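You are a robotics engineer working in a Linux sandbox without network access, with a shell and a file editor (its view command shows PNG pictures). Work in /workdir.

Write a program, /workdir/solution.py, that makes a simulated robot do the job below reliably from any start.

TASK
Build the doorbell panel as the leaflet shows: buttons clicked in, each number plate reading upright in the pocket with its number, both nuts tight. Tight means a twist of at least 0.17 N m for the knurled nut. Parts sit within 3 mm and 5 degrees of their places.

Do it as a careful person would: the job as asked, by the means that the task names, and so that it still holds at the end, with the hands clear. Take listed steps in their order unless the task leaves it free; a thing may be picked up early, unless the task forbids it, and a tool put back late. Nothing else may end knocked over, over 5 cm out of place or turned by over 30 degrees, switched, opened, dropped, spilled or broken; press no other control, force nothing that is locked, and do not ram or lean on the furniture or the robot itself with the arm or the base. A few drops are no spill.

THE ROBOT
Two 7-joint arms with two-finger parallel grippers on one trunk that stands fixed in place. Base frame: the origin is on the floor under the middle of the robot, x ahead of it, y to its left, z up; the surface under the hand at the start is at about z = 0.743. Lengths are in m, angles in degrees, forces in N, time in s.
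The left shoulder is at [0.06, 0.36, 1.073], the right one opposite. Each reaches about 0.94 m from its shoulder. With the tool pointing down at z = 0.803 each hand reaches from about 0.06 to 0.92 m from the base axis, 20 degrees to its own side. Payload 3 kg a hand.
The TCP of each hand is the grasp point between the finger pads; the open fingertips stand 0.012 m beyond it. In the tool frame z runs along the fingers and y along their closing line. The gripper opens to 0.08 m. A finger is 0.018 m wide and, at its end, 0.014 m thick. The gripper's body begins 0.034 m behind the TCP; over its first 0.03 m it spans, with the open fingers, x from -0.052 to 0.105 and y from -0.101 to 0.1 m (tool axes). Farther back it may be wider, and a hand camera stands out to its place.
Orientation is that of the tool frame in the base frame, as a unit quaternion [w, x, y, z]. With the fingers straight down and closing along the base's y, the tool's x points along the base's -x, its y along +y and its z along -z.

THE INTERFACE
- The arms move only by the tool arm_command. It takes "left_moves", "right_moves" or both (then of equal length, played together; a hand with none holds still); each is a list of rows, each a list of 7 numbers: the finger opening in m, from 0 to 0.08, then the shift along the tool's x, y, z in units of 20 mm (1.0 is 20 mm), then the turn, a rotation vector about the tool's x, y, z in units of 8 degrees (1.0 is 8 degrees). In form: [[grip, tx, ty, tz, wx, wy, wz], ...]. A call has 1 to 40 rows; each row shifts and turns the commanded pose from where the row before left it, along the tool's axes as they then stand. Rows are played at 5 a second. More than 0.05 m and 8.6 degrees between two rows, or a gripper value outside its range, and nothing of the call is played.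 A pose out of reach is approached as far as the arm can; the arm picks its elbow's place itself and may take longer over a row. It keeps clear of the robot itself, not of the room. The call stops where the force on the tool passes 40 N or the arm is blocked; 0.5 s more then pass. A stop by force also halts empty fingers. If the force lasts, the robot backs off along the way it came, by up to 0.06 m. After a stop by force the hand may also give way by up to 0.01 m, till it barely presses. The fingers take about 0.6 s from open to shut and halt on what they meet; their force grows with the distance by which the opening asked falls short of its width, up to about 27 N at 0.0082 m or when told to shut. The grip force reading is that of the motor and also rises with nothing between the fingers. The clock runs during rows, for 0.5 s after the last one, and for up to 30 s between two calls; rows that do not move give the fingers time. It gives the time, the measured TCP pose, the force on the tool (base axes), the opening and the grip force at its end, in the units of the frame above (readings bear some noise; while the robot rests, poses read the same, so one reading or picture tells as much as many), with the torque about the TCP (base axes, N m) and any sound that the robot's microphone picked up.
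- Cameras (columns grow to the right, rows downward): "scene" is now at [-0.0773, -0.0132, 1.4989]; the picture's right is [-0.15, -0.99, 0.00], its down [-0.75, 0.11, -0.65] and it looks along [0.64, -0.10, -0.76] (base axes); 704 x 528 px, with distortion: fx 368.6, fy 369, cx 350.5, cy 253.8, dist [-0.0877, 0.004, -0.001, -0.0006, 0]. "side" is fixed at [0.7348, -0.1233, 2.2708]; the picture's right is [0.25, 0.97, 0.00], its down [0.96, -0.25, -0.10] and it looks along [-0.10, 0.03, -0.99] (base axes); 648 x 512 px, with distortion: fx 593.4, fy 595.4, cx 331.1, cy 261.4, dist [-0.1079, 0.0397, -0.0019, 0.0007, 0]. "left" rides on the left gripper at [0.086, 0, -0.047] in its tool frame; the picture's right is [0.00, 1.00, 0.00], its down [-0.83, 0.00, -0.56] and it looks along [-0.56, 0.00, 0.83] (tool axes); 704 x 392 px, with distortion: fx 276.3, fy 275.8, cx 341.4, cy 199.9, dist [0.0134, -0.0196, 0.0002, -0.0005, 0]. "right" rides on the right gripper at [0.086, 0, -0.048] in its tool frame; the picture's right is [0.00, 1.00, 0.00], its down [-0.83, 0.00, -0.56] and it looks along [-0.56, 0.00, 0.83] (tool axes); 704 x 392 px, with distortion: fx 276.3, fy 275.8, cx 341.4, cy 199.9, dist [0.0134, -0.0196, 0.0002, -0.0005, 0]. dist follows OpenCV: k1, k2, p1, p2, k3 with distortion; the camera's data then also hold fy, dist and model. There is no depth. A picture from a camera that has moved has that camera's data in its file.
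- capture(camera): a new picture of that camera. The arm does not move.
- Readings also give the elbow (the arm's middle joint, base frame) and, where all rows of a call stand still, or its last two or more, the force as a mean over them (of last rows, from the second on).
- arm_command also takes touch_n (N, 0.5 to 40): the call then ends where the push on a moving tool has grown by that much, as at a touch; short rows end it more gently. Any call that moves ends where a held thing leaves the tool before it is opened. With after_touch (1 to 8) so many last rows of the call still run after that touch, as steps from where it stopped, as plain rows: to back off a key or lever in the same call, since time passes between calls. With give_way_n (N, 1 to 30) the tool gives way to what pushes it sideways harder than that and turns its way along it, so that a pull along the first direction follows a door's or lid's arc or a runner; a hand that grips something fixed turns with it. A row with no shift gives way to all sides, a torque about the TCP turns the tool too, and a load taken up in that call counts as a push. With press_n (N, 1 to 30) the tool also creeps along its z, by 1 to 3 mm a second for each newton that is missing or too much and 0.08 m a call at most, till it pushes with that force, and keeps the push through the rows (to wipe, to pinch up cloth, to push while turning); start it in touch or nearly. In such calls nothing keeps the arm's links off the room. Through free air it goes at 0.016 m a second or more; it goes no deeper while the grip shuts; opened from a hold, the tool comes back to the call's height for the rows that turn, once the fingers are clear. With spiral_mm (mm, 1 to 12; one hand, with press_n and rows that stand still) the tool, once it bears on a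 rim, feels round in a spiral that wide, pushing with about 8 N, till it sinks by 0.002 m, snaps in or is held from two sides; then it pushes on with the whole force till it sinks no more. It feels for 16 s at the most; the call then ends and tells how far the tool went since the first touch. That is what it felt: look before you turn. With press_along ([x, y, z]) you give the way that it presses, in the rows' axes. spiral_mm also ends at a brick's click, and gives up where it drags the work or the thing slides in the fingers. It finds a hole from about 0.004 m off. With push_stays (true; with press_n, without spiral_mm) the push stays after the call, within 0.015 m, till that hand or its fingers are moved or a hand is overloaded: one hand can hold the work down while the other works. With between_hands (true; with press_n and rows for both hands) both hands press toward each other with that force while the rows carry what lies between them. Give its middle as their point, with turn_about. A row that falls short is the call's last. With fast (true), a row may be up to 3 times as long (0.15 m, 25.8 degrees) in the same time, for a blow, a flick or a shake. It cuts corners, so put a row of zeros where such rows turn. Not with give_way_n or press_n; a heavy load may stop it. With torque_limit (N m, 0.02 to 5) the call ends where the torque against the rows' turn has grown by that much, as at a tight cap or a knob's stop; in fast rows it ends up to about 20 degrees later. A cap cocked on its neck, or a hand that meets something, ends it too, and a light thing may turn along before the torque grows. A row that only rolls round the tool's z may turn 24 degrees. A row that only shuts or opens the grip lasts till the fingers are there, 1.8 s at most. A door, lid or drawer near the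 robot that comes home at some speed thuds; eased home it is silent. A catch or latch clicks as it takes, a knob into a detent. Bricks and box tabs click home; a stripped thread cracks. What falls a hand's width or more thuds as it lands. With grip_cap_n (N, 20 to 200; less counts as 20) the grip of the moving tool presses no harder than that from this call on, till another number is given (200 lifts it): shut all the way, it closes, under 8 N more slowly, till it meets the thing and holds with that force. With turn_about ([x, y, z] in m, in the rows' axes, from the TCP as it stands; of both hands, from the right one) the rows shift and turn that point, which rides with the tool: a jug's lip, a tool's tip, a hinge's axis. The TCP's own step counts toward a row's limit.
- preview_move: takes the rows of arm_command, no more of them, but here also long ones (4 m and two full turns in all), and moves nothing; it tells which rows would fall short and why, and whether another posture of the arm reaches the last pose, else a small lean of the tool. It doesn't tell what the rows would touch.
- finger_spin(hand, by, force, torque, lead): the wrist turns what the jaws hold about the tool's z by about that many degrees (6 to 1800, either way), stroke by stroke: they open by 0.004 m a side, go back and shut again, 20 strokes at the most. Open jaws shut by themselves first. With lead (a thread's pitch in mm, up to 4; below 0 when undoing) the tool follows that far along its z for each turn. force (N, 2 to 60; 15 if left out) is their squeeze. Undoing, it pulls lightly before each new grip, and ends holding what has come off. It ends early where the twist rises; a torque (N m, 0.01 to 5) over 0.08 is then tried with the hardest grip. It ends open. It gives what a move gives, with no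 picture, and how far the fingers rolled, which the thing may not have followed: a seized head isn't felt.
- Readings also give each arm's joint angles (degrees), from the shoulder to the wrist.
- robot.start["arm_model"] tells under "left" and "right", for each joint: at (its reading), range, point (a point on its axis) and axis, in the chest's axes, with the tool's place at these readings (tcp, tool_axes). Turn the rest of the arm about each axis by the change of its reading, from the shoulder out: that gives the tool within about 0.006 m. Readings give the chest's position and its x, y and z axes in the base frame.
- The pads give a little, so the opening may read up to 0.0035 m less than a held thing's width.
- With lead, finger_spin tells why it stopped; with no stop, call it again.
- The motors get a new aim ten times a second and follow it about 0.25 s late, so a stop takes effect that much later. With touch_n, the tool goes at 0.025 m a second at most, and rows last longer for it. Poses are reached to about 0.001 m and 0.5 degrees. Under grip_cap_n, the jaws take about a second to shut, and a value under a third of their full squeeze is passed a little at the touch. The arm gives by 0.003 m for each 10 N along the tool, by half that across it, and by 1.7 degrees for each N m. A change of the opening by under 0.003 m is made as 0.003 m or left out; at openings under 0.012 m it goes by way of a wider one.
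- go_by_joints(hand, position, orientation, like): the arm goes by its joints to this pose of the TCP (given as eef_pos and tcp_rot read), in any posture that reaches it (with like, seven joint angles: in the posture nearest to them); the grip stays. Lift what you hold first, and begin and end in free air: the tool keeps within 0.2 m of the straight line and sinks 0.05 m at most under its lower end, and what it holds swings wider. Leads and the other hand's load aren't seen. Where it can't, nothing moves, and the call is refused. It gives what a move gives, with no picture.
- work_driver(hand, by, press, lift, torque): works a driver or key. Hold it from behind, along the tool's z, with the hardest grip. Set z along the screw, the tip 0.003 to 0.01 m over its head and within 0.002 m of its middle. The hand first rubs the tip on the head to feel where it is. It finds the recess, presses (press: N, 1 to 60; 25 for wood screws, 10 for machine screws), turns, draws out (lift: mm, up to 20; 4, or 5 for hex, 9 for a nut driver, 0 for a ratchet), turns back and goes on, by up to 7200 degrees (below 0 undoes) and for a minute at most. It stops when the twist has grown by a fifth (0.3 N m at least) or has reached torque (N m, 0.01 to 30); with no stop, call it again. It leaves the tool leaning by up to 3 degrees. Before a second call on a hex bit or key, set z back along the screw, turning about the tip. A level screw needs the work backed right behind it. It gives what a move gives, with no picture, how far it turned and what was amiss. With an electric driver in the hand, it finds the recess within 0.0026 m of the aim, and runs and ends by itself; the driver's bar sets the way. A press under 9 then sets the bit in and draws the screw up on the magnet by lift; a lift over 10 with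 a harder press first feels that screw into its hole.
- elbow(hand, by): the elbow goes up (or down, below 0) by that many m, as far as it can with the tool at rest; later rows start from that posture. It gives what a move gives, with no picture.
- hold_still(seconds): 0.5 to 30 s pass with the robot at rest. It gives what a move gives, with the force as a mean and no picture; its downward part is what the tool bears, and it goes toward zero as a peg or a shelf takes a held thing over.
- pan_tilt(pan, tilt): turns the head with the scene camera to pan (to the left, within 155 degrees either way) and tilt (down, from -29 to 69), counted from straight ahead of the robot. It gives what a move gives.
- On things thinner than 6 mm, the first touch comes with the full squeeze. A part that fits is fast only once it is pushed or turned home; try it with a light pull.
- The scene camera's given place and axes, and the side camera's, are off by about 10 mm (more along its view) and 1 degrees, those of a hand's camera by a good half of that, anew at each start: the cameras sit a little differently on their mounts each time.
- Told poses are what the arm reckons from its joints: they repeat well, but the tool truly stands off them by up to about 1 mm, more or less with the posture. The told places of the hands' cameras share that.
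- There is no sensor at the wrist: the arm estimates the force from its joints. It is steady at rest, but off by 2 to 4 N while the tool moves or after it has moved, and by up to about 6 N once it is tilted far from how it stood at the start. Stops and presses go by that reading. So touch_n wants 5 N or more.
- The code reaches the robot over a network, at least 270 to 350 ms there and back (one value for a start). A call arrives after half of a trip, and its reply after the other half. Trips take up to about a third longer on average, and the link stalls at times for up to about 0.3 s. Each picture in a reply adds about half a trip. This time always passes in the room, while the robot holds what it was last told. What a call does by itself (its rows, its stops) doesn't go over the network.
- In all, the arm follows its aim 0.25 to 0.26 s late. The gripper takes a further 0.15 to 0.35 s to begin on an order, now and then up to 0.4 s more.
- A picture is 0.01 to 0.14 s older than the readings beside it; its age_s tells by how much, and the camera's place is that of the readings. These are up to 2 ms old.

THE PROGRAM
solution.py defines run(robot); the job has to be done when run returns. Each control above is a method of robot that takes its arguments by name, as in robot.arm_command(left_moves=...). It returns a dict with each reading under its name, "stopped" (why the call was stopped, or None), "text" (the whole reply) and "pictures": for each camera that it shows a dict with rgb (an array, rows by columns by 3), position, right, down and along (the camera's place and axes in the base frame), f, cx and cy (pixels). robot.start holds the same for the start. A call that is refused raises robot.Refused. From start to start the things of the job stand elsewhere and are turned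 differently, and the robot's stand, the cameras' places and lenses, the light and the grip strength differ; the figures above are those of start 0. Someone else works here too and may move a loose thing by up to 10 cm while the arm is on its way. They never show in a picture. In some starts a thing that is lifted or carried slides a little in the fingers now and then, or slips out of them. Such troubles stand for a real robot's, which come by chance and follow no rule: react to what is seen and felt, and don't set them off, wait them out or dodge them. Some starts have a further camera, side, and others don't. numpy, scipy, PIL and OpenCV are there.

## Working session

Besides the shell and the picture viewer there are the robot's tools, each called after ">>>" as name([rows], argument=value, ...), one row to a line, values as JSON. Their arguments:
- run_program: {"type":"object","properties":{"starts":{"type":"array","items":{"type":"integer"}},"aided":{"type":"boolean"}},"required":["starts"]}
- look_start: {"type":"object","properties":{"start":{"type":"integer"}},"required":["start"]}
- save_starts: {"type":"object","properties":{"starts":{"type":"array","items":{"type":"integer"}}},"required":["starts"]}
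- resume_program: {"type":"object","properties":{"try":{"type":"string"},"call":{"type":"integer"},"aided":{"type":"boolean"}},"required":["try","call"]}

Start 0 reads:
time_s: 0.0
left_eef_pos: [0.4793, 0.0765, 1.0443]
left_tcp_rot: [0.0, 0.0, 1.0, 0.0]
left_force: [0.0, 0.0, 0.0]
left_moment: [0.0, 0.0, 0.0]
left_finger_gap: 0.08
left_grasp_force: 0.2
left_joint angles: [29.6, -5.3, 4.4, 129.0, 0.5, 56.3, 33.7]
left_elbow: [0.1031, 0.3289, 1.395]
right_eef_pos: [0.5248, -0.3438, 1.0593]
right_tcp_rot: [0.0, 0.0, 1.0, 0.0]
right_force: [0.0, 0.0, 0.0]
right_moment: [0.0, 0.0, 0.0]
right_finger_gap: 0.08
right_grasp_force: 0.0
right_joint angles: [1.6, -13.3, 0.4, 135.3, 0.1, 58.1, 1.9]
right_elbow: [0.0669, -0.359, 1.4]
chest position: [0.0, 0.0002, 1.073]
chest axes: [[1.0, 0.0, 0.0], [0.0, 1.0, 0.0], [0.0, 0.0, 1.0]]
head pan, tilt: [-8.7, 49.5]
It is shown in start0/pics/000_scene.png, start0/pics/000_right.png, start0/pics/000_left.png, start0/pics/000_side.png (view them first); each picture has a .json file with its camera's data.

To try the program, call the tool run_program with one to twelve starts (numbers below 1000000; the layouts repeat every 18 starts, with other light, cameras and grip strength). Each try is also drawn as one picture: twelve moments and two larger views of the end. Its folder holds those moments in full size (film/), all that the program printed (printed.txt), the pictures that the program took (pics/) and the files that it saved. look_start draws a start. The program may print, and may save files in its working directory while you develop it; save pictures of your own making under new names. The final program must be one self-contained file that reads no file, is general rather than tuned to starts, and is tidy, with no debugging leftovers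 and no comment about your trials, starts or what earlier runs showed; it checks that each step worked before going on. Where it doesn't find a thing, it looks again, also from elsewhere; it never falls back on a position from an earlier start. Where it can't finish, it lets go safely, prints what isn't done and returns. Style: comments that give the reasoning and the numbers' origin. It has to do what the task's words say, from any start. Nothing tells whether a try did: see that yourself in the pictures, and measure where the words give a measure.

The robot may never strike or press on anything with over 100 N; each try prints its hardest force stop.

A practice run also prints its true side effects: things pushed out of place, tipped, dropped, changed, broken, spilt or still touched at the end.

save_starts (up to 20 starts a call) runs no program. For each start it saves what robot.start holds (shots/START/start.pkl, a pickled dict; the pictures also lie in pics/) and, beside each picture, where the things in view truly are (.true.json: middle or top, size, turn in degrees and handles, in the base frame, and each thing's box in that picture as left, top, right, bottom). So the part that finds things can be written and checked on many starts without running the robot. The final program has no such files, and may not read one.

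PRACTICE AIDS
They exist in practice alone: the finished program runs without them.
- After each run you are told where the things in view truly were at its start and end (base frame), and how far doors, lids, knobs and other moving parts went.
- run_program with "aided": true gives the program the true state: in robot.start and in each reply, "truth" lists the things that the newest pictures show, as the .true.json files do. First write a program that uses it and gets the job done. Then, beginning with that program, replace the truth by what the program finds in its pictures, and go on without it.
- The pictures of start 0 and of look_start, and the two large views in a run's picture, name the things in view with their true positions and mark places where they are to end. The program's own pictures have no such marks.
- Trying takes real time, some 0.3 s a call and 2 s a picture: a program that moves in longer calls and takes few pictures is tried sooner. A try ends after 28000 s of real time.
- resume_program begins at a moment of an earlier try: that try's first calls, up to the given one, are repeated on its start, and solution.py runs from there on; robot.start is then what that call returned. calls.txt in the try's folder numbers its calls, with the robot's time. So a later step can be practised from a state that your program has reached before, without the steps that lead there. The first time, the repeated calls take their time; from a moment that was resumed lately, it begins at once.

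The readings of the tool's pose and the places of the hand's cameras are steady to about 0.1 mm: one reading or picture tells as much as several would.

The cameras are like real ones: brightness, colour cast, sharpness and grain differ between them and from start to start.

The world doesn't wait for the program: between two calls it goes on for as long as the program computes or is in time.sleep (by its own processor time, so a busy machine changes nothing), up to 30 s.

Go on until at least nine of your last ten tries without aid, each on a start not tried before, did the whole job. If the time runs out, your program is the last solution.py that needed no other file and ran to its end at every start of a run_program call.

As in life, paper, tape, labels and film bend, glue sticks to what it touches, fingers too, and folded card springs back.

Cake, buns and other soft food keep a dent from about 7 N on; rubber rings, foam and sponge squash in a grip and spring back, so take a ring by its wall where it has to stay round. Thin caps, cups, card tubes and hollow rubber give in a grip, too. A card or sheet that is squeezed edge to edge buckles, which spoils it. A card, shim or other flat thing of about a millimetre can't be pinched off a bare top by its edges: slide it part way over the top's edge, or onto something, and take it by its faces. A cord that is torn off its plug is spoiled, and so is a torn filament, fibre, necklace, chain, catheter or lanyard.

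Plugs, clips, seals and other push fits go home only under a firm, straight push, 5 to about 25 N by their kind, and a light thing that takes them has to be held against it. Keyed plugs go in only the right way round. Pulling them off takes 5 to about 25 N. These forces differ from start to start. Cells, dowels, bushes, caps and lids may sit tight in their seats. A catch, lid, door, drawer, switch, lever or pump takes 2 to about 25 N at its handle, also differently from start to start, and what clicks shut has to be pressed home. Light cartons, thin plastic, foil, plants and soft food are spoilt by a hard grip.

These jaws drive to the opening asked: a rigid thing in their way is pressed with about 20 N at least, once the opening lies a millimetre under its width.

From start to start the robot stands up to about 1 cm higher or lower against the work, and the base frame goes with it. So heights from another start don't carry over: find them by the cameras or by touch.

```bash
cd /workdir && ls -laR . | head -50 && cat start0/pics/*.json
```

```text
.:
total 16
drwxr-xr-x  4 agent agent 4096 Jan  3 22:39 .
drwxr-xr-x 22 root  root  4096 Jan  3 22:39 ..
drwxr-xr-x  2 agent agent 4096 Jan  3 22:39 pics
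drwxr-xr-x  3 agent agent 4096 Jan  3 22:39 start0

./pics:
total 8
drwxr-xr-x 2 agent agent 4096 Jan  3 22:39 .
drwxr-xr-x 4 agent agent 4096 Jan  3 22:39 ..

./start0:
total 12
drwxr-xr-x 3 agent agent 4096 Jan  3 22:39 .
drwxr-xr-x 4 agent agent 4096 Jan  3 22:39 ..
drwxr-xr-x 2 agent agent 4096 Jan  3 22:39 pics

./start0/pics:
total 1564
drwxr-xr-x 2 agent agent   4096 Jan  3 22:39 .
drwxr-xr-x 3 agent agent   4096 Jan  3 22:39 ..
-rw-r--r-- 1 agent agent    270 Jan  1  1970 000_left.json
-rw-r--r-- 1 agent agent 356107 Jan  1  1970 000_left.png
-rw-r--r-- 1 agent agent    277 Jan  1  1970 000_right.json
-rw-r--r-- 1 agent agent 357134 Jan  1  1970 000_right.png
-rw-r--r-- 1 agent agent    278 Jan  1  1970 000_scene.json
-rw-r--r-- 1 agent agent 448356 Jan  1  1970 000_scene.png
-rw-r--r-- 1 agent agent    276 Jan  1  1970 000_side.json
-rw-r--r-- 1 agent agent 407090 Jan  1  1970 000_side.png
{"position": [0.3934, 0.0766, 1.0912], "right": [-0.0007, 1.0, -0.0004], "down": [0.826, 0.0009, 0.5638], "along": [0.5638, 0.0, -0.826], "f": 276.3, "cx": 341.4, "cy": 199.9, "fy": 275.8, "dist": [0.0134, -0.0196, 0.0002, -0.0005, 0], "model": "radial", "age_s": 0.035}{"position": [0.4381, -0.3437, 1.1075], "right": [-0.0002, 1.0, -0.0003], "down": [0.8263, 0.0003, 0.5633], "along": [0.5633, -0.0002, -0.8263], "f": 276.3, "cx": 341.4, "cy": 199.9, "fy": 275.8, "dist": [0.0134, -0.0196, 0.0002, -0.0005, 0], "model": "radial", "age_s": 0.042}{"position": [-0.0773, -0.0132, 1.4989], "right": [-0.1508, -0.9886, 0.0], "down": [-0.7512, 0.1146, -0.6501], "along": [0.6426, -0.098, -0.7599], "f": 368.6, "cx": 350.5, "cy": 253.8, "fy": 369.0, "dist": [-0.0877, 0.004, -0.001, -0.0006, 0], "model": "radial", "age_s": 0.044}{"position": [0.7348, -0.1233, 2.2708], "right": [0.2525, 0.9676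, 0.0], "down": [0.9628, -0.2512, -0.0995], "along": [-0.0962, 0.0251, -0.995], "f": 593.4, "cx": 331.1, "cy": 261.4, "fy": 595.4, "dist": [-0.1079, 0.0397, -0.0019, 0.0007, 0], "model": "radial", "age_s": 0.093}
```

View /workdir/start0/pics/000_scene.png

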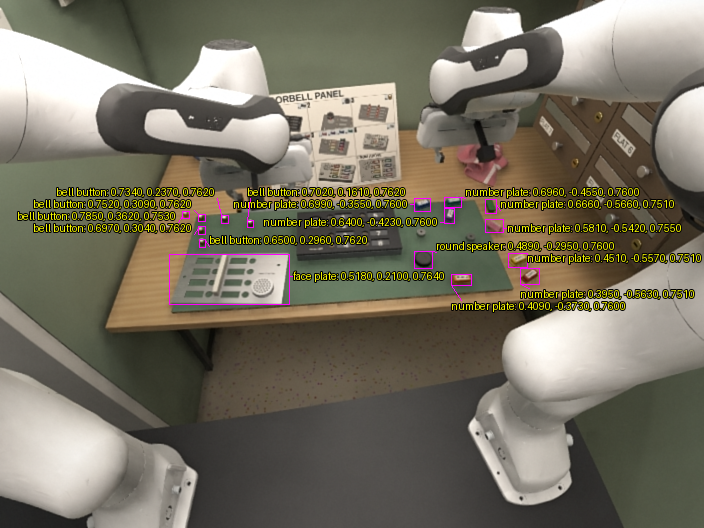

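View /workdir/start0/pics/000_right.png

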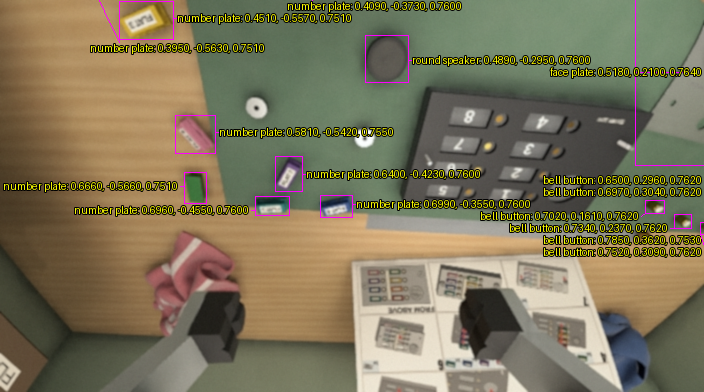

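View /workdir/start0/pics/000_left.png

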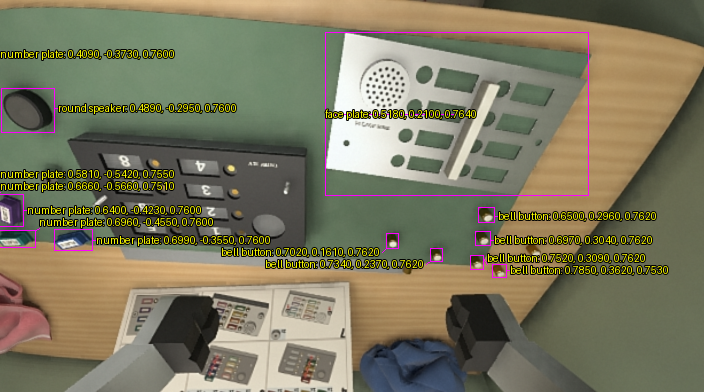

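View /workdir/start0/pics/000_side.png

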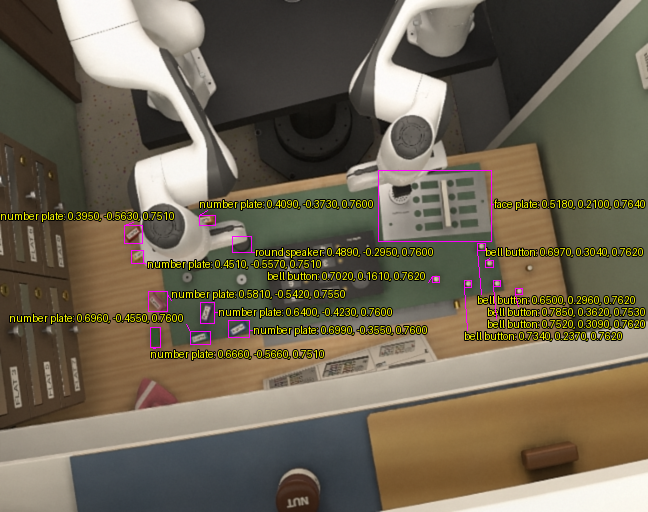

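>>> save_starts(starts=[0,1,2,3,4,5,6,7,8,9,10,11,12,13,14,15,16,17])

```text
shots/0: start.pkl, pics/000_scene.true.json, pics/000_right.true.json, pics/000_left.true.json, pics/000_side.true.json
shots/1: start.pkl, pics/000_scene.true.json, pics/000_right.true.json, pics/000_left.true.json, pics/000_side.true.json
shots/2: start.pkl, pics/000_scene.true.json, pics/000_right.true.json, pics/000_left.true.json, pics/000_side.true.json
shots/3: start.pkl, pics/000_scene.true.json, pics/000_right.true.json, pics/000_left.true.json, pics/000_side.true.json
shots/4: start.pkl, pics/000_scene.true.json, pics/000_right.true.json, pics/000_left.true.json, pics/000_side.true.json
shots/5: start.pkl, pics/000_scene.true.json, pics/000_right.true.json, pics/000_left.true.json, pics/000_side.true.json
shots/6: start.pkl, pics/000_scene.true.json, pics/000_right.true.json, pics/000_left.true.json, pics/000_side.true.json
shots/7: start.pkl, pics/000_scene.true.json, pics/000_right.true.json, pics/000_left.true.json, pics/000_side.true.json
shots/8: start.pkl, pics/000_scene.true.json, pics/000_right.true.json, pics/000_left.true.json, pics/000_side.true.json
shots/9: start.pkl, pics/000_scene.true.json, pics/000_right.true.json, pics/000_left.true.json, pics/000_side.true.json
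shots/10: start.pkl, pics/000_scene.true.json, pics/000_right.true.json, pics/000_left.true.json, pics/000_side.true.json
shots/11: start.pkl, pics/000_scene.true.json, pics/000_right.true.json, pics/000_left.true.json, pics/000_side.true.json
shots/12: start.pkl, pics/000_scene.true.json, pics/000_right.true.json, pics/000_left.true.json, pics/000_side.true.json
shots/13: start.pkl, pics/000_scene.true.json, pics/000_right.true.json, pics/000_left.true.json, pics/000_side.true.json
shots/14: start.pkl, pics/000_scene.true.json, pics/000_right.true.json, pics/000_left.true.json, pics/000_side.true.json
shots/15: start.pkl, pics/000_scene.true.json, pics/000_right.true.json, pics/000_left.true.json, pics/000_side.true.json
shots/16: start.pkl, pics/000_scene.true.json, pics/000_right.true.json, pics/000_left.true.json, pics/000_side.true.json
shots/17: start.pkl, pics/000_scene.true.json, pics/000_right.true.json, pics/000_left.true.json, pics/000_side.true.json
```

```bash
cd /workdir && ls -R shots/0; nproc; free -g; python3 -c "import cv2, numpy, scipy, PIL, sys; print(cv2.__version__, numpy.__version__, scipy.__version__, PIL.__version__, sys.version)"; pip list 2>/dev/null
```

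```text
shots/0:
pics
start.pkl

shots/0/pics:
000_left.json
000_left.png
000_left.true.json
000_right.json
000_right.png
000_right.true.json
000_scene.json
000_scene.png
000_scene.true.json
000_side.json
000_side.png
000_side.true.json
2
               total        used        free      shared  buff/cache   available
Mem:               3           0           3           0           0           3
Swap:              0           0           0
4.12.0 2.3.5 1.16.1 12.3.0 3.13.15 (main, Aug  5 2026, 12:25:43) [GCC 15.3.0]
```

```bash
cd /workdir && cat shots/0/pics/000_scene.true.json; echo; python3 -c "
import pickle
s=pickle.load(open('shots/0/start.pkl','rb'))
for k,v in s.items():
    if k=='pictures':
        for c,p in v.items(): print(c,{a:(b if a!='rgb' else b.shape) for a,b in p.items()})
    else: print(k,':',v)
"
```

```text
{"time_s": 0.0, "things": [{"name": "round speaker", "centre": [0.489, -0.295, 0.76], "size": [0.046, 0.046, 0.016], "yaw": -134.0, "tilt": 0, "foot_top_z": [0.752, 0.768], "box": [414, 251, 432, 268]}, {"name": "number plate", "centre": [0.395, -0.563, 0.751], "size": [0.048, 0.022, 0.016], "yaw": -67.0, "tilt": 0, "foot_top_z": [0.743, 0.759], "box": [520, 268, 539, 284]}, {"name": "number plate", "centre": [0.409, -0.373, 0.76], "size": [0.048, 0.022, 0.016], "yaw": -95.0, "tilt": 0, "foot_top_z": [0.752, 0.768], "box": [451, 274, 471, 285]}, {"name": "number plate", "centre": [0.451, -0.557, 0.751], "size": [0.048, 0.022, 0.016], "yaw": -74.0, "tilt": 0, "foot_top_z": [0.743, 0.759], "box": [508, 253, 527, 267]}, {"name": "number plate", "centre": [0.666, -0.566, 0.751], "size": [0.048, 0.022, 0.016], "yaw": -9.0, "tilt": 180, "foot_top_z": [0.743, 0.759], "box": [485, 199, 496, 213]}, {"name": "number plate", "centre": [0.696, -0.455, 0.76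], "size": [0.048, 0.022, 0.016], "yaw": -87.0, "tilt": 0, "foot_top_z": [0.752, 0.768], "box": [444, 197, 461, 207]}, {"name": "number plate", "centre": [0.699, -0.355, 0.76], "size": [0.048, 0.022, 0.016], "yaw": -75.0, "tilt": 0, "foot_top_z": [0.752, 0.768], "box": [414, 198, 430, 211]}, {"name": "number plate", "centre": [0.64, -0.423, 0.76], "size": [0.048, 0.022, 0.016], "yaw": 148.0, "tilt": 0, "foot_top_z": [0.752, 0.768], "box": [444, 208, 454, 223]}, {"name": "number plate", "centre": [0.581, -0.542, 0.755], "size": [0.048, 0.022, 0.016], "yaw": -152.0, "tilt": 28, "foot_top_z": [0.743, 0.767], "box": [485, 219, 503, 232]}, {"name": "face plate", "centre": [0.518, 0.21, 0.764], "size": [0.28, 0.16, 0.024], "yaw": 80.0, "tilt": 0, "foot_top_z": [0.752, 0.776], "box": [169, 254, 289, 304]}, {"name": "bell button", "centre": [0.697, 0.304, 0.762], "size": [0.016, 0.016, 0.019], "yaw": -75.0, "tilt": 0, "foot_top_z": [0.752, 0.771], "box": [198, 226, 205, 234]}, {"name": "bell button", "centre": [0.65, 0.296, 0.762], "size": [0.016, 0.016, 0.019], "yaw": 7.0, "tilt": 0, "foot_top_z": [0.752, 0.771], "box": [199, 239, 205, 247]}, {"name": "bell button", "centre": [0.785, 0.362, 0.753], "size": [0.016, 0.016, 0.019], "yaw": -61.0, "tilt": 0, "foot_top_z": [0.743, 0.762], "box": [182, 211, 189, 218]}, {"name": "bell button", "centre": [0.702, 0.161, 0.762], "size": [0.016, 0.016, 0.019], "yaw": 59.0, "tilt": 0, "foot_top_z": [0.752, 0.771], "box": [247, 220, 253, 227]}, {"name": "bell button", "centre": [0.752, 0.309, 0.762], "size": [0.016, 0.016, 0.019], "yaw": -18.0, "tilt": 0, "foot_top_z": [0.752, 0.771], "box": [198, 214, 205, 221]}, {"name": "bell button", "centre": [0.734, 0.237, 0.762], "size": [0.016, 0.016, 0.019], "yaw": 136.0, "tilt": 0, "foot_top_z": [0.752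, 0.771], "box": [221, 215, 228, 223]}]}
stopped : None
text : time_s: 0.0
left_eef_pos: [0.4793, 0.0765, 1.0443]
left_tcp_rot: [0.0, 0.0, 1.0, 0.0]
left_force: [0.0, 0.0, 0.0]
left_moment: [0.0, 0.0, 0.0]
left_finger_gap: 0.08
left_grasp_force: 0.2
left_joint angles: [29.6, -5.3, 4.4, 129.0, 0.5, 56.3, 33.7]
left_elbow: [0.1031, 0.3289, 1.395]
right_eef_pos: [0.5248, -0.3438, 1.0593]
right_tcp_rot: [0.0, 0.0, 1.0, 0.0]
right_force: [0.0, 0.0, 0.0]
right_moment: [0.0, 0.0, 0.0]
right_finger_gap: 0.08
right_grasp_force: 0.0
right_joint angles: [1.6, -13.3, 0.4, 135.3, 0.1, 58.1, 1.9]
right_elbow: [0.0669, -0.359, 1.4]
chest position: [0.0, 0.0002, 1.073]
chest axes: [[1.0, 0.0, 0.0], [0.0, 1.0, 0.0], [0.0, 0.0, 1.0]]
head pan, tilt: [-8.7, 49.5]
time_s : 0.0
left_eef_pos : [0.4793, 0.0765, 1.0443]
left_tcp_rot : [0.0, 0.0, 1.0, 0.0]
left_force : [0.0, 0.0, 0.0]
left_moment : [0.0, 0.0, 0.0]
left_finger_gap : 0.08
left_grasp_force : 0.2
left_joint angles : [29.6, -5.3, 4.4, 129.0, 0.5, 56.3, 33.7]
left_elbow : [0.1031, 0.3289, 1.395]
right_eef_pos : [0.5248, -0.3438, 1.0593]
right_tcp_rot : [0.0, 0.0, 1.0, 0.0]
right_force : [0.0, 0.0, 0.0]
right_moment : [0.0, 0.0, 0.0]
right_finger_gap : 0.08
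right_grasp_force : 0.0
right_joint angles : [1.6, -13.3, 0.4, 135.3, 0.1, 58.1, 1.9]
right_elbow : [0.0669, -0.359, 1.4]
chest position : [0.0, 0.0002, 1.073]
chest axes : [[1.0, 0.0, 0.0], [0.0, 1.0, 0.0], [0.0, 0.0, 1.0]]
head pan, tilt : [-8.7, 49.5]
scene {'position': array([-0.0773, -0.0132,  1.4989]), 'right': array([-0.1508, -0.9886,  0.    ]), 'down': array([-0.7512,  0.1146, -0.6501]), 'along': array([ 0.6426, -0.098 , -0.7599]), 'f': 368.6, 'cx': 350.5, 'cy': 253.8, 'fy': 369.0, 'dist': array([-0.0877,  0.004 , -0.001 , -0.0006,  0.    ]), 'model': 'radial', 'age_s': 0.044, 'rgb': (528, 704, 3)}
right {'position': array([ 0.4381, -0.3437,  1.1075]), 'right': array([-2.e-04,  1.e+00, -3.e-04]), 'down': array([8.263e-01, 3.000e-04, 5.633e-01]), 'along': array([ 5.633e-01, -2.000e-04, -8.263e-01]), 'f': 276.3, 'cx': 341.4, 'cy': 199.9, 'fy': 275.8, 'dist': array([ 0.0134, -0.0196,  0.0002, -0.0005,  0.    ]), 'model': 'radial', 'age_s': 0.042, 'rgb': (392, 704, 3)}
left {'position': array([0.3934, 0.0766, 1.0912]), 'right': array([-7.e-04,  1.e+00, -4.e-04]), 'down': array([0.826 , 0.0009, 0.5638]), 'along': array([ 0.5638,  0.    , -0.826 ]), 'f': 276.3, 'cx': 341.4, 'cy': 199.9, 'fy': 275.8, 'dist': array([ 0.0134, -0.0196,  0.0002, -0.0005,  0.    ]), 'model': 'radial', 'age_s': 0.035, 'rgb': (392, 704, 3)}
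side {'position': array([ 0.7348, -0.1233,  2.2708]), 'right': array([0.2525, 0.9676, 0.    ]), 'down': array([ 0.9628, -0.2512, -0.0995]), 'along': array([-0.0962,  0.0251, -0.995 ]), 'f': 593.4, 'cx': 331.1, 'cy': 261.4, 'fy': 595.4, 'dist': array([-0.1079,  0.0397, -0.0019,  0.0007,  0.    ]), 'model': 'radial', 'age_s': 0.093, 'rgb': (512, 648, 3)}
arm_model : {'left': {'at': [29.59, -5.32, 4.39, 128.99, 0.51, 56.26, 33.71], 'range': [[-164.0, 164.0], [-99.0, 99.0], [-164.0, 164.0], [6.0, 174.0], [-164.0, 164.0], [-33.0, 179.0], [-209.0, 119.0]], 'point': [[0.06, 0.36, 0.0], [0.06, 0.36, 0.0], [0.0345, 0.3745, 0.3146], [0.1026, 0.3285, 0.3223], [0.4062, 0.1253, 0.1779], [0.4062, 0.1253, 0.1779], [0.4795, 0.0765, 0.071]], 'axis': [[0.0, 0.0, -1.0], [0.4938, 0.8696, 0.0], [0.0806, -0.0457, -0.9957], [0.5586, 0.8294, 0.0071], [-0.6923, 0.4615, 0.5547], [0.5545, 0.8322, -0.0004], [-0.0005, 0.0007, 1.0]], 'slides': [False, False, False, False, False, False, False], 'tcp': [0.4795, 0.0764, -0.029], 'tool_axes': [[-1.0, -0.0006, -0.0005], [-0.0006, 1.0, -0.0007], [0.0005, -0.0007, -1.0]]}, 'right': {'at': [1.62, -13.34, 0.36, 135.28, 0.07, 58.07, 1.91], 'range': [[-164.0, 164.0], [-99.0, 99.0], [-164.0, 164.0], [6.0, 174.0], [-164.0, 164.0], [-33.0, 179.0], [-209.0, 119.0]], 'point': [[0.06, -0.36, 0.0], [0.06, -0.36, 0.0], [-0.0129, -0.3621, 0.3075], [0.0674, -0.3593, 0.3265], [0.4367, -0.3468, 0.1934], [0.4367, -0.3468, 0.1934], [0.5246, -0.3438, 0.0863]], 'axis': [[0.0, 0.0, 1.0], [-0.0283, 0.9996, 0.0], [-0.2306, -0.0065, 0.973], [-0.0344, 0.9994, -0.0014], [0.8481, 0.0284, -0.529], [-0.0337, 0.9994, -0.0004], [-0.0002, -0.0004, -1.0]], 'slides': [False, False, False, False, False, False, False], 'tcp': [0.5246, -0.3439, -0.0137], 'tool_axes': [[-1.0, -0.0005, 0.0002],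 [-0.0005, 1.0, -0.0004], [-0.0002, -0.0004, -1.0]]}}
```

>>> look_start(start=1)

```text
time_s: 0.0
left_eef_pos: [0.5648, 0.2149, 1.0957]
left_tcp_rot: [0.0, 0.0, 1.0, 0.0]
left_force: [0.0, 0.0, 0.0]
left_moment: [0.0, 0.0, 0.0]
left_finger_gap: 0.08
left_grasp_force: 0.0
left_joint angles: [11.1, -4.9, 4.8, 120.5, 0.4, 64.3, 15.7]
left_elbow: [0.113, 0.3429, 1.3948]
right_eef_pos: [0.4701, -0.2638, 1.0643]
right_tcp_rot: [0.0, 0.0, 1.0, 0.0]
right_force: [0.0, 0.0, 0.0]
right_moment: [0.0, 0.0, 0.0]
right_finger_gap: 0.08
right_grasp_force: 0.1
right_joint angles: [6.3, -21.6, 6.5, 142.3, 2.8, 59.2, 11.0]
right_elbow: [0.019, -0.3548, 1.3971]
chest position: [0.0001, 0.0001, 1.0731]
chest axes: [[1.0, 0.0, 0.0], [0.0, 1.0, 0.0], [0.0, 0.0, 1.0]]
pictures: runs/002_start1/pics/000_scene.png, runs/002_start1/pics/000_right.png, runs/002_start1/pics/000_left.png, runs/002_start1/pics/000_side.png
```

```bash
cd /workdir && mkdir -p tmp && python3 -c "
import json,glob
for s in range(18):
    T={}
    for c in ['scene','left','right','side']:
        try: d=json.load(open(f'shots/{s}/pics/000_{c}.true.json'))
        except Exception as e: print(e); continue
        for t in d['things']:
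            T[(t['name'],tuple(t['centre']))]=t
    print('---',s)
    for k in sorted(T):
        t=T[k]; print({a:b for a,b in t.items() if a!='box'}) if s<2 or t['name'] not in('number plate','bell button','face plate','round speaker') else None
    import collections
    print(collections.Counter([(k[0],T[k]['tilt']) for k in T]))
"
```

```text
--- 0
{'name': 'bell button', 'centre': [0.65, 0.296, 0.762], 'size': [0.016, 0.016, 0.019], 'yaw': 7.0, 'tilt': 0, 'foot_top_z': [0.752, 0.771]}
{'name': 'bell button', 'centre': [0.697, 0.304, 0.762], 'size': [0.016, 0.016, 0.019], 'yaw': -75.0, 'tilt': 0, 'foot_top_z': [0.752, 0.771]}
{'name': 'bell button', 'centre': [0.702, 0.161, 0.762], 'size': [0.016, 0.016, 0.019], 'yaw': 59.0, 'tilt': 0, 'foot_top_z': [0.752, 0.771]}
{'name': 'bell button', 'centre': [0.734, 0.237, 0.762], 'size': [0.016, 0.016, 0.019], 'yaw': 136.0, 'tilt': 0, 'foot_top_z': [0.752, 0.771]}
{'name': 'bell button', 'centre': [0.752, 0.309, 0.762], 'size': [0.016, 0.016, 0.019], 'yaw': -18.0, 'tilt': 0, 'foot_top_z': [0.752, 0.771]}
{'name': 'bell button', 'centre': [0.785, 0.362, 0.753], 'size': [0.016, 0.016, 0.019], 'yaw': -61.0, 'tilt': 0, 'foot_top_z': [0.743, 0.762]}
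{'name': 'face plate', 'centre': [0.518, 0.21, 0.764], 'size': [0.28, 0.16, 0.024], 'yaw': 80.0, 'tilt': 0, 'foot_top_z': [0.752, 0.776]}
{'name': 'number plate', 'centre': [0.395, -0.563, 0.751], 'size': [0.048, 0.022, 0.016], 'yaw': -67.0, 'tilt': 0, 'foot_top_z': [0.743, 0.759]}
{'name': 'number plate', 'centre': [0.409, -0.373, 0.76], 'size': [0.048, 0.022, 0.016], 'yaw': -95.0, 'tilt': 0, 'foot_top_z': [0.752, 0.768]}
{'name': 'number plate', 'centre': [0.451, -0.557, 0.751], 'size': [0.048, 0.022, 0.016], 'yaw': -74.0, 'tilt': 0, 'foot_top_z': [0.743, 0.759]}
{'name': 'number plate', 'centre': [0.581, -0.542, 0.755], 'size': [0.048, 0.022, 0.016], 'yaw': -152.0, 'tilt': 28, 'foot_top_z': [0.743, 0.767]}
{'name': 'number plate', 'centre': [0.64, -0.423, 0.76], 'size': [0.048, 0.022, 0.016], 'yaw': 148.0, 'tilt': 0, 'foot_top_z': [0.752, 0.768]}
{'name': 'number plate', 'centre': [0.666, -0.566, 0.751], 'size': [0.048, 0.022, 0.016], 'yaw': -9.0, 'tilt': 180, 'foot_top_z': [0.743, 0.759]}
{'name': 'number plate', 'centre': [0.696, -0.455, 0.76], 'size': [0.048, 0.022, 0.016], 'yaw': -87.0, 'tilt': 0, 'foot_top_z': [0.752, 0.768]}
{'name': 'number plate', 'centre': [0.699, -0.355, 0.76], 'size': [0.048, 0.022, 0.016], 'yaw': -75.0, 'tilt': 0, 'foot_top_z': [0.752, 0.768]}
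{'name': 'round speaker', 'centre': [0.489, -0.295, 0.76], 'size': [0.046, 0.046, 0.016], 'yaw': -134.0, 'tilt': 0, 'foot_top_z': [0.752, 0.768]}
Counter({('number plate', 0): 6, ('bell button', 0): 6, ('round speaker', 0): 1, ('number plate', 180): 1, ('number plate', 28): 1, ('face plate', 0): 1})
--- 1
{'name': 'bell button', 'centre': [0.616, 0.329, 0.754], 'size': [0.016, 0.016, 0.019], 'yaw': -10.0, 'tilt': 0, 'foot_top_z': [0.744, 0.763]}
{'name': 'bell button', 'centre': [0.667, 0.44, 0.754], 'size': [0.016, 0.016, 0.019], 'yaw': 67.0, 'tilt': 0, 'foot_top_z': [0.744, 0.763]}
{'name': 'bell button', 'centre': [0.706, 0.423, 0.754], 'size': [0.016, 0.016, 0.019], 'yaw': 146.0, 'tilt': 0, 'foot_top_z': [0.744, 0.763]}
{'name': 'bell button', 'centre': [0.709, 0.311, 0.754], 'size': [0.016, 0.016, 0.019], 'yaw': 99.0, 'tilt': 0, 'foot_top_z': [0.744, 0.763]}
{'name': 'bell button', 'centre': [0.713, 0.353, 0.754], 'size': [0.016, 0.016, 0.019], 'yaw': -19.0, 'tilt': 0, 'foot_top_z': [0.744, 0.763]}
{'name': 'bell button', 'centre': [0.732, 0.472, 0.743], 'size': [0.016, 0.016, 0.019], 'yaw': -54.0, 'tilt': 90, 'foot_top_z': [0.734, 0.753]}
{'name': 'face plate', 'centre': [0.501, 0.293, 0.756], 'size': [0.28, 0.16, 0.024], 'yaw': -84.0, 'tilt': 0, 'foot_top_z': [0.744, 0.768]}
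{'name': 'number plate', 'centre': [0.508, -0.416, 0.752], 'size': [0.048, 0.022, 0.016], 'yaw': 115.0, 'tilt': 0, 'foot_top_z': [0.744, 0.76]}
{'name': 'number plate', 'centre': [0.566, -0.201, 0.752], 'size': [0.048, 0.022, 0.016], 'yaw': 13.0, 'tilt': 0, 'foot_top_z': [0.744, 0.76]}
{'name': 'number plate', 'centre': [0.588, -0.309, 0.752], 'size': [0.048, 0.022, 0.016], 'yaw': -110.0, 'tilt': 0, 'foot_top_z': [0.744, 0.76]}
{'name': 'number plate', 'centre': [0.653, -0.361, 0.752], 'size': [0.048, 0.022, 0.016], 'yaw': 14.0, 'tilt': 0, 'foot_top_z': [0.744, 0.76]}
{'name': 'number plate', 'centre': [0.66, -0.262, 0.752], 'size': [0.048, 0.022, 0.016], 'yaw': 102.0, 'tilt': 0, 'foot_top_z': [0.744, 0.76]}
{'name': 'number plate', 'centre': [0.707, -0.362, 0.752], 'size': [0.048, 0.022, 0.016], 'yaw': -91.0, 'tilt': 0, 'foot_top_z': [0.744, 0.76]}
{'name': 'number plate', 'centre': [0.754, -0.234, 0.752], 'size': [0.048, 0.022, 0.016], 'yaw': 179.0, 'tilt': 0, 'foot_top_z': [0.744, 0.76]}
{'name': 'number plate', 'centre': [0.785, -0.395, 0.752], 'size': [0.048, 0.022, 0.016], 'yaw': 63.0, 'tilt': 0, 'foot_top_z': [0.744, 0.76]}
{'name': 'round speaker', 'centre': [0.5, -0.307, 0.752], 'size': [0.046, 0.046, 0.016], 'yaw': -8.0, 'tilt': 0, 'foot_top_z': [0.744, 0.76]}
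Counter({('number plate', 0): 8, ('bell button', 0): 5, ('round speaker', 0): 1, ('face plate', 0): 1, ('bell button', 90): 1})
--- 2
Counter({('number plate', 0): 6, ('bell button', 0): 6, ('round speaker', 0): 1, ('number plate', 19): 1, ('number plate', 12): 1, ('face plate', 0): 1})
--- 3
Counter({('number plate', 0): 6, ('bell button', 0): 5, ('round speaker', 0): 1, ('number plate', 101): 1, ('number plate', 19): 1, ('face plate', 0): 1, ('bell button', 90): 1})
--- 4
Counter({('number plate', 0): 8, ('bell button', 0): 6, ('round speaker', 0): 1, ('face plate', 0): 1})
--- 5
Counter({('number plate', 0): 8, ('bell button', 0): 6, ('round speaker', 0): 1, ('face plate', 0): 1})
--- 6
Counter({('number plate', 0): 8, ('bell button', 0): 5, ('round speaker', 0): 1, ('face plate', 0): 1, ('bell button', 90): 1})
--- 7
Counter({('number plate', 0): 7, ('bell button', 0): 6, ('round speaker', 0): 1, ('number plate', 12): 1, ('face plate', 0): 1})
--- 8
Counter({('number plate', 0): 7, ('bell button', 0): 5, ('round speaker', 0): 1, ('number plate', 15): 1, ('face plate', 0): 1, ('bell button', 90): 1})
--- 9
Counter({('number plate', 0): 8, ('bell button', 0): 6, ('round speaker', 0): 1, ('face plate', 0): 1})
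--- 10
Counter({('number plate', 0): 8, ('bell button', 0): 5, ('round speaker', 0): 1, ('face plate', 0): 1, ('bell button', 90): 1})
--- 11
Counter({('number plate', 0): 8, ('bell button', 0): 6, ('round speaker', 0): 1, ('face plate', 0): 1})
--- 12
Counter({('number plate', 0): 8, ('bell button', 0): 6, ('round speaker', 0): 1, ('face plate', 0): 1})
--- 13
Counter({('number plate', 0): 5, ('bell button', 0): 5, ('round speaker', 0): 1, ('number plate', 30): 1, ('number plate', 16): 1, ('number plate', 17): 1, ('face plate', 0): 1, ('bell button', 90): 1})
--- 14
Counter({('number plate', 0): 8, ('bell button', 0): 5, ('round speaker', 0): 1, ('face plate', 0): 1, ('bell button', 90): 1})
--- 15
Counter({('number plate', 0): 8, ('bell button', 0): 6, ('round speaker', 0): 1, ('face plate', 0): 1})
--- 16
Counter({('number plate', 0): 6, ('bell button', 0): 5, ('round speaker', 0): 1, ('number plate', 19): 1, ('number plate', 20): 1, ('face plate', 0): 1, ('bell button', 90): 1})
--- 17
Counter({('number plate', 0): 7, ('bell button', 0): 6, ('round speaker', 0): 1, ('number plate', 21): 1, ('face plate', 0): 1})
```

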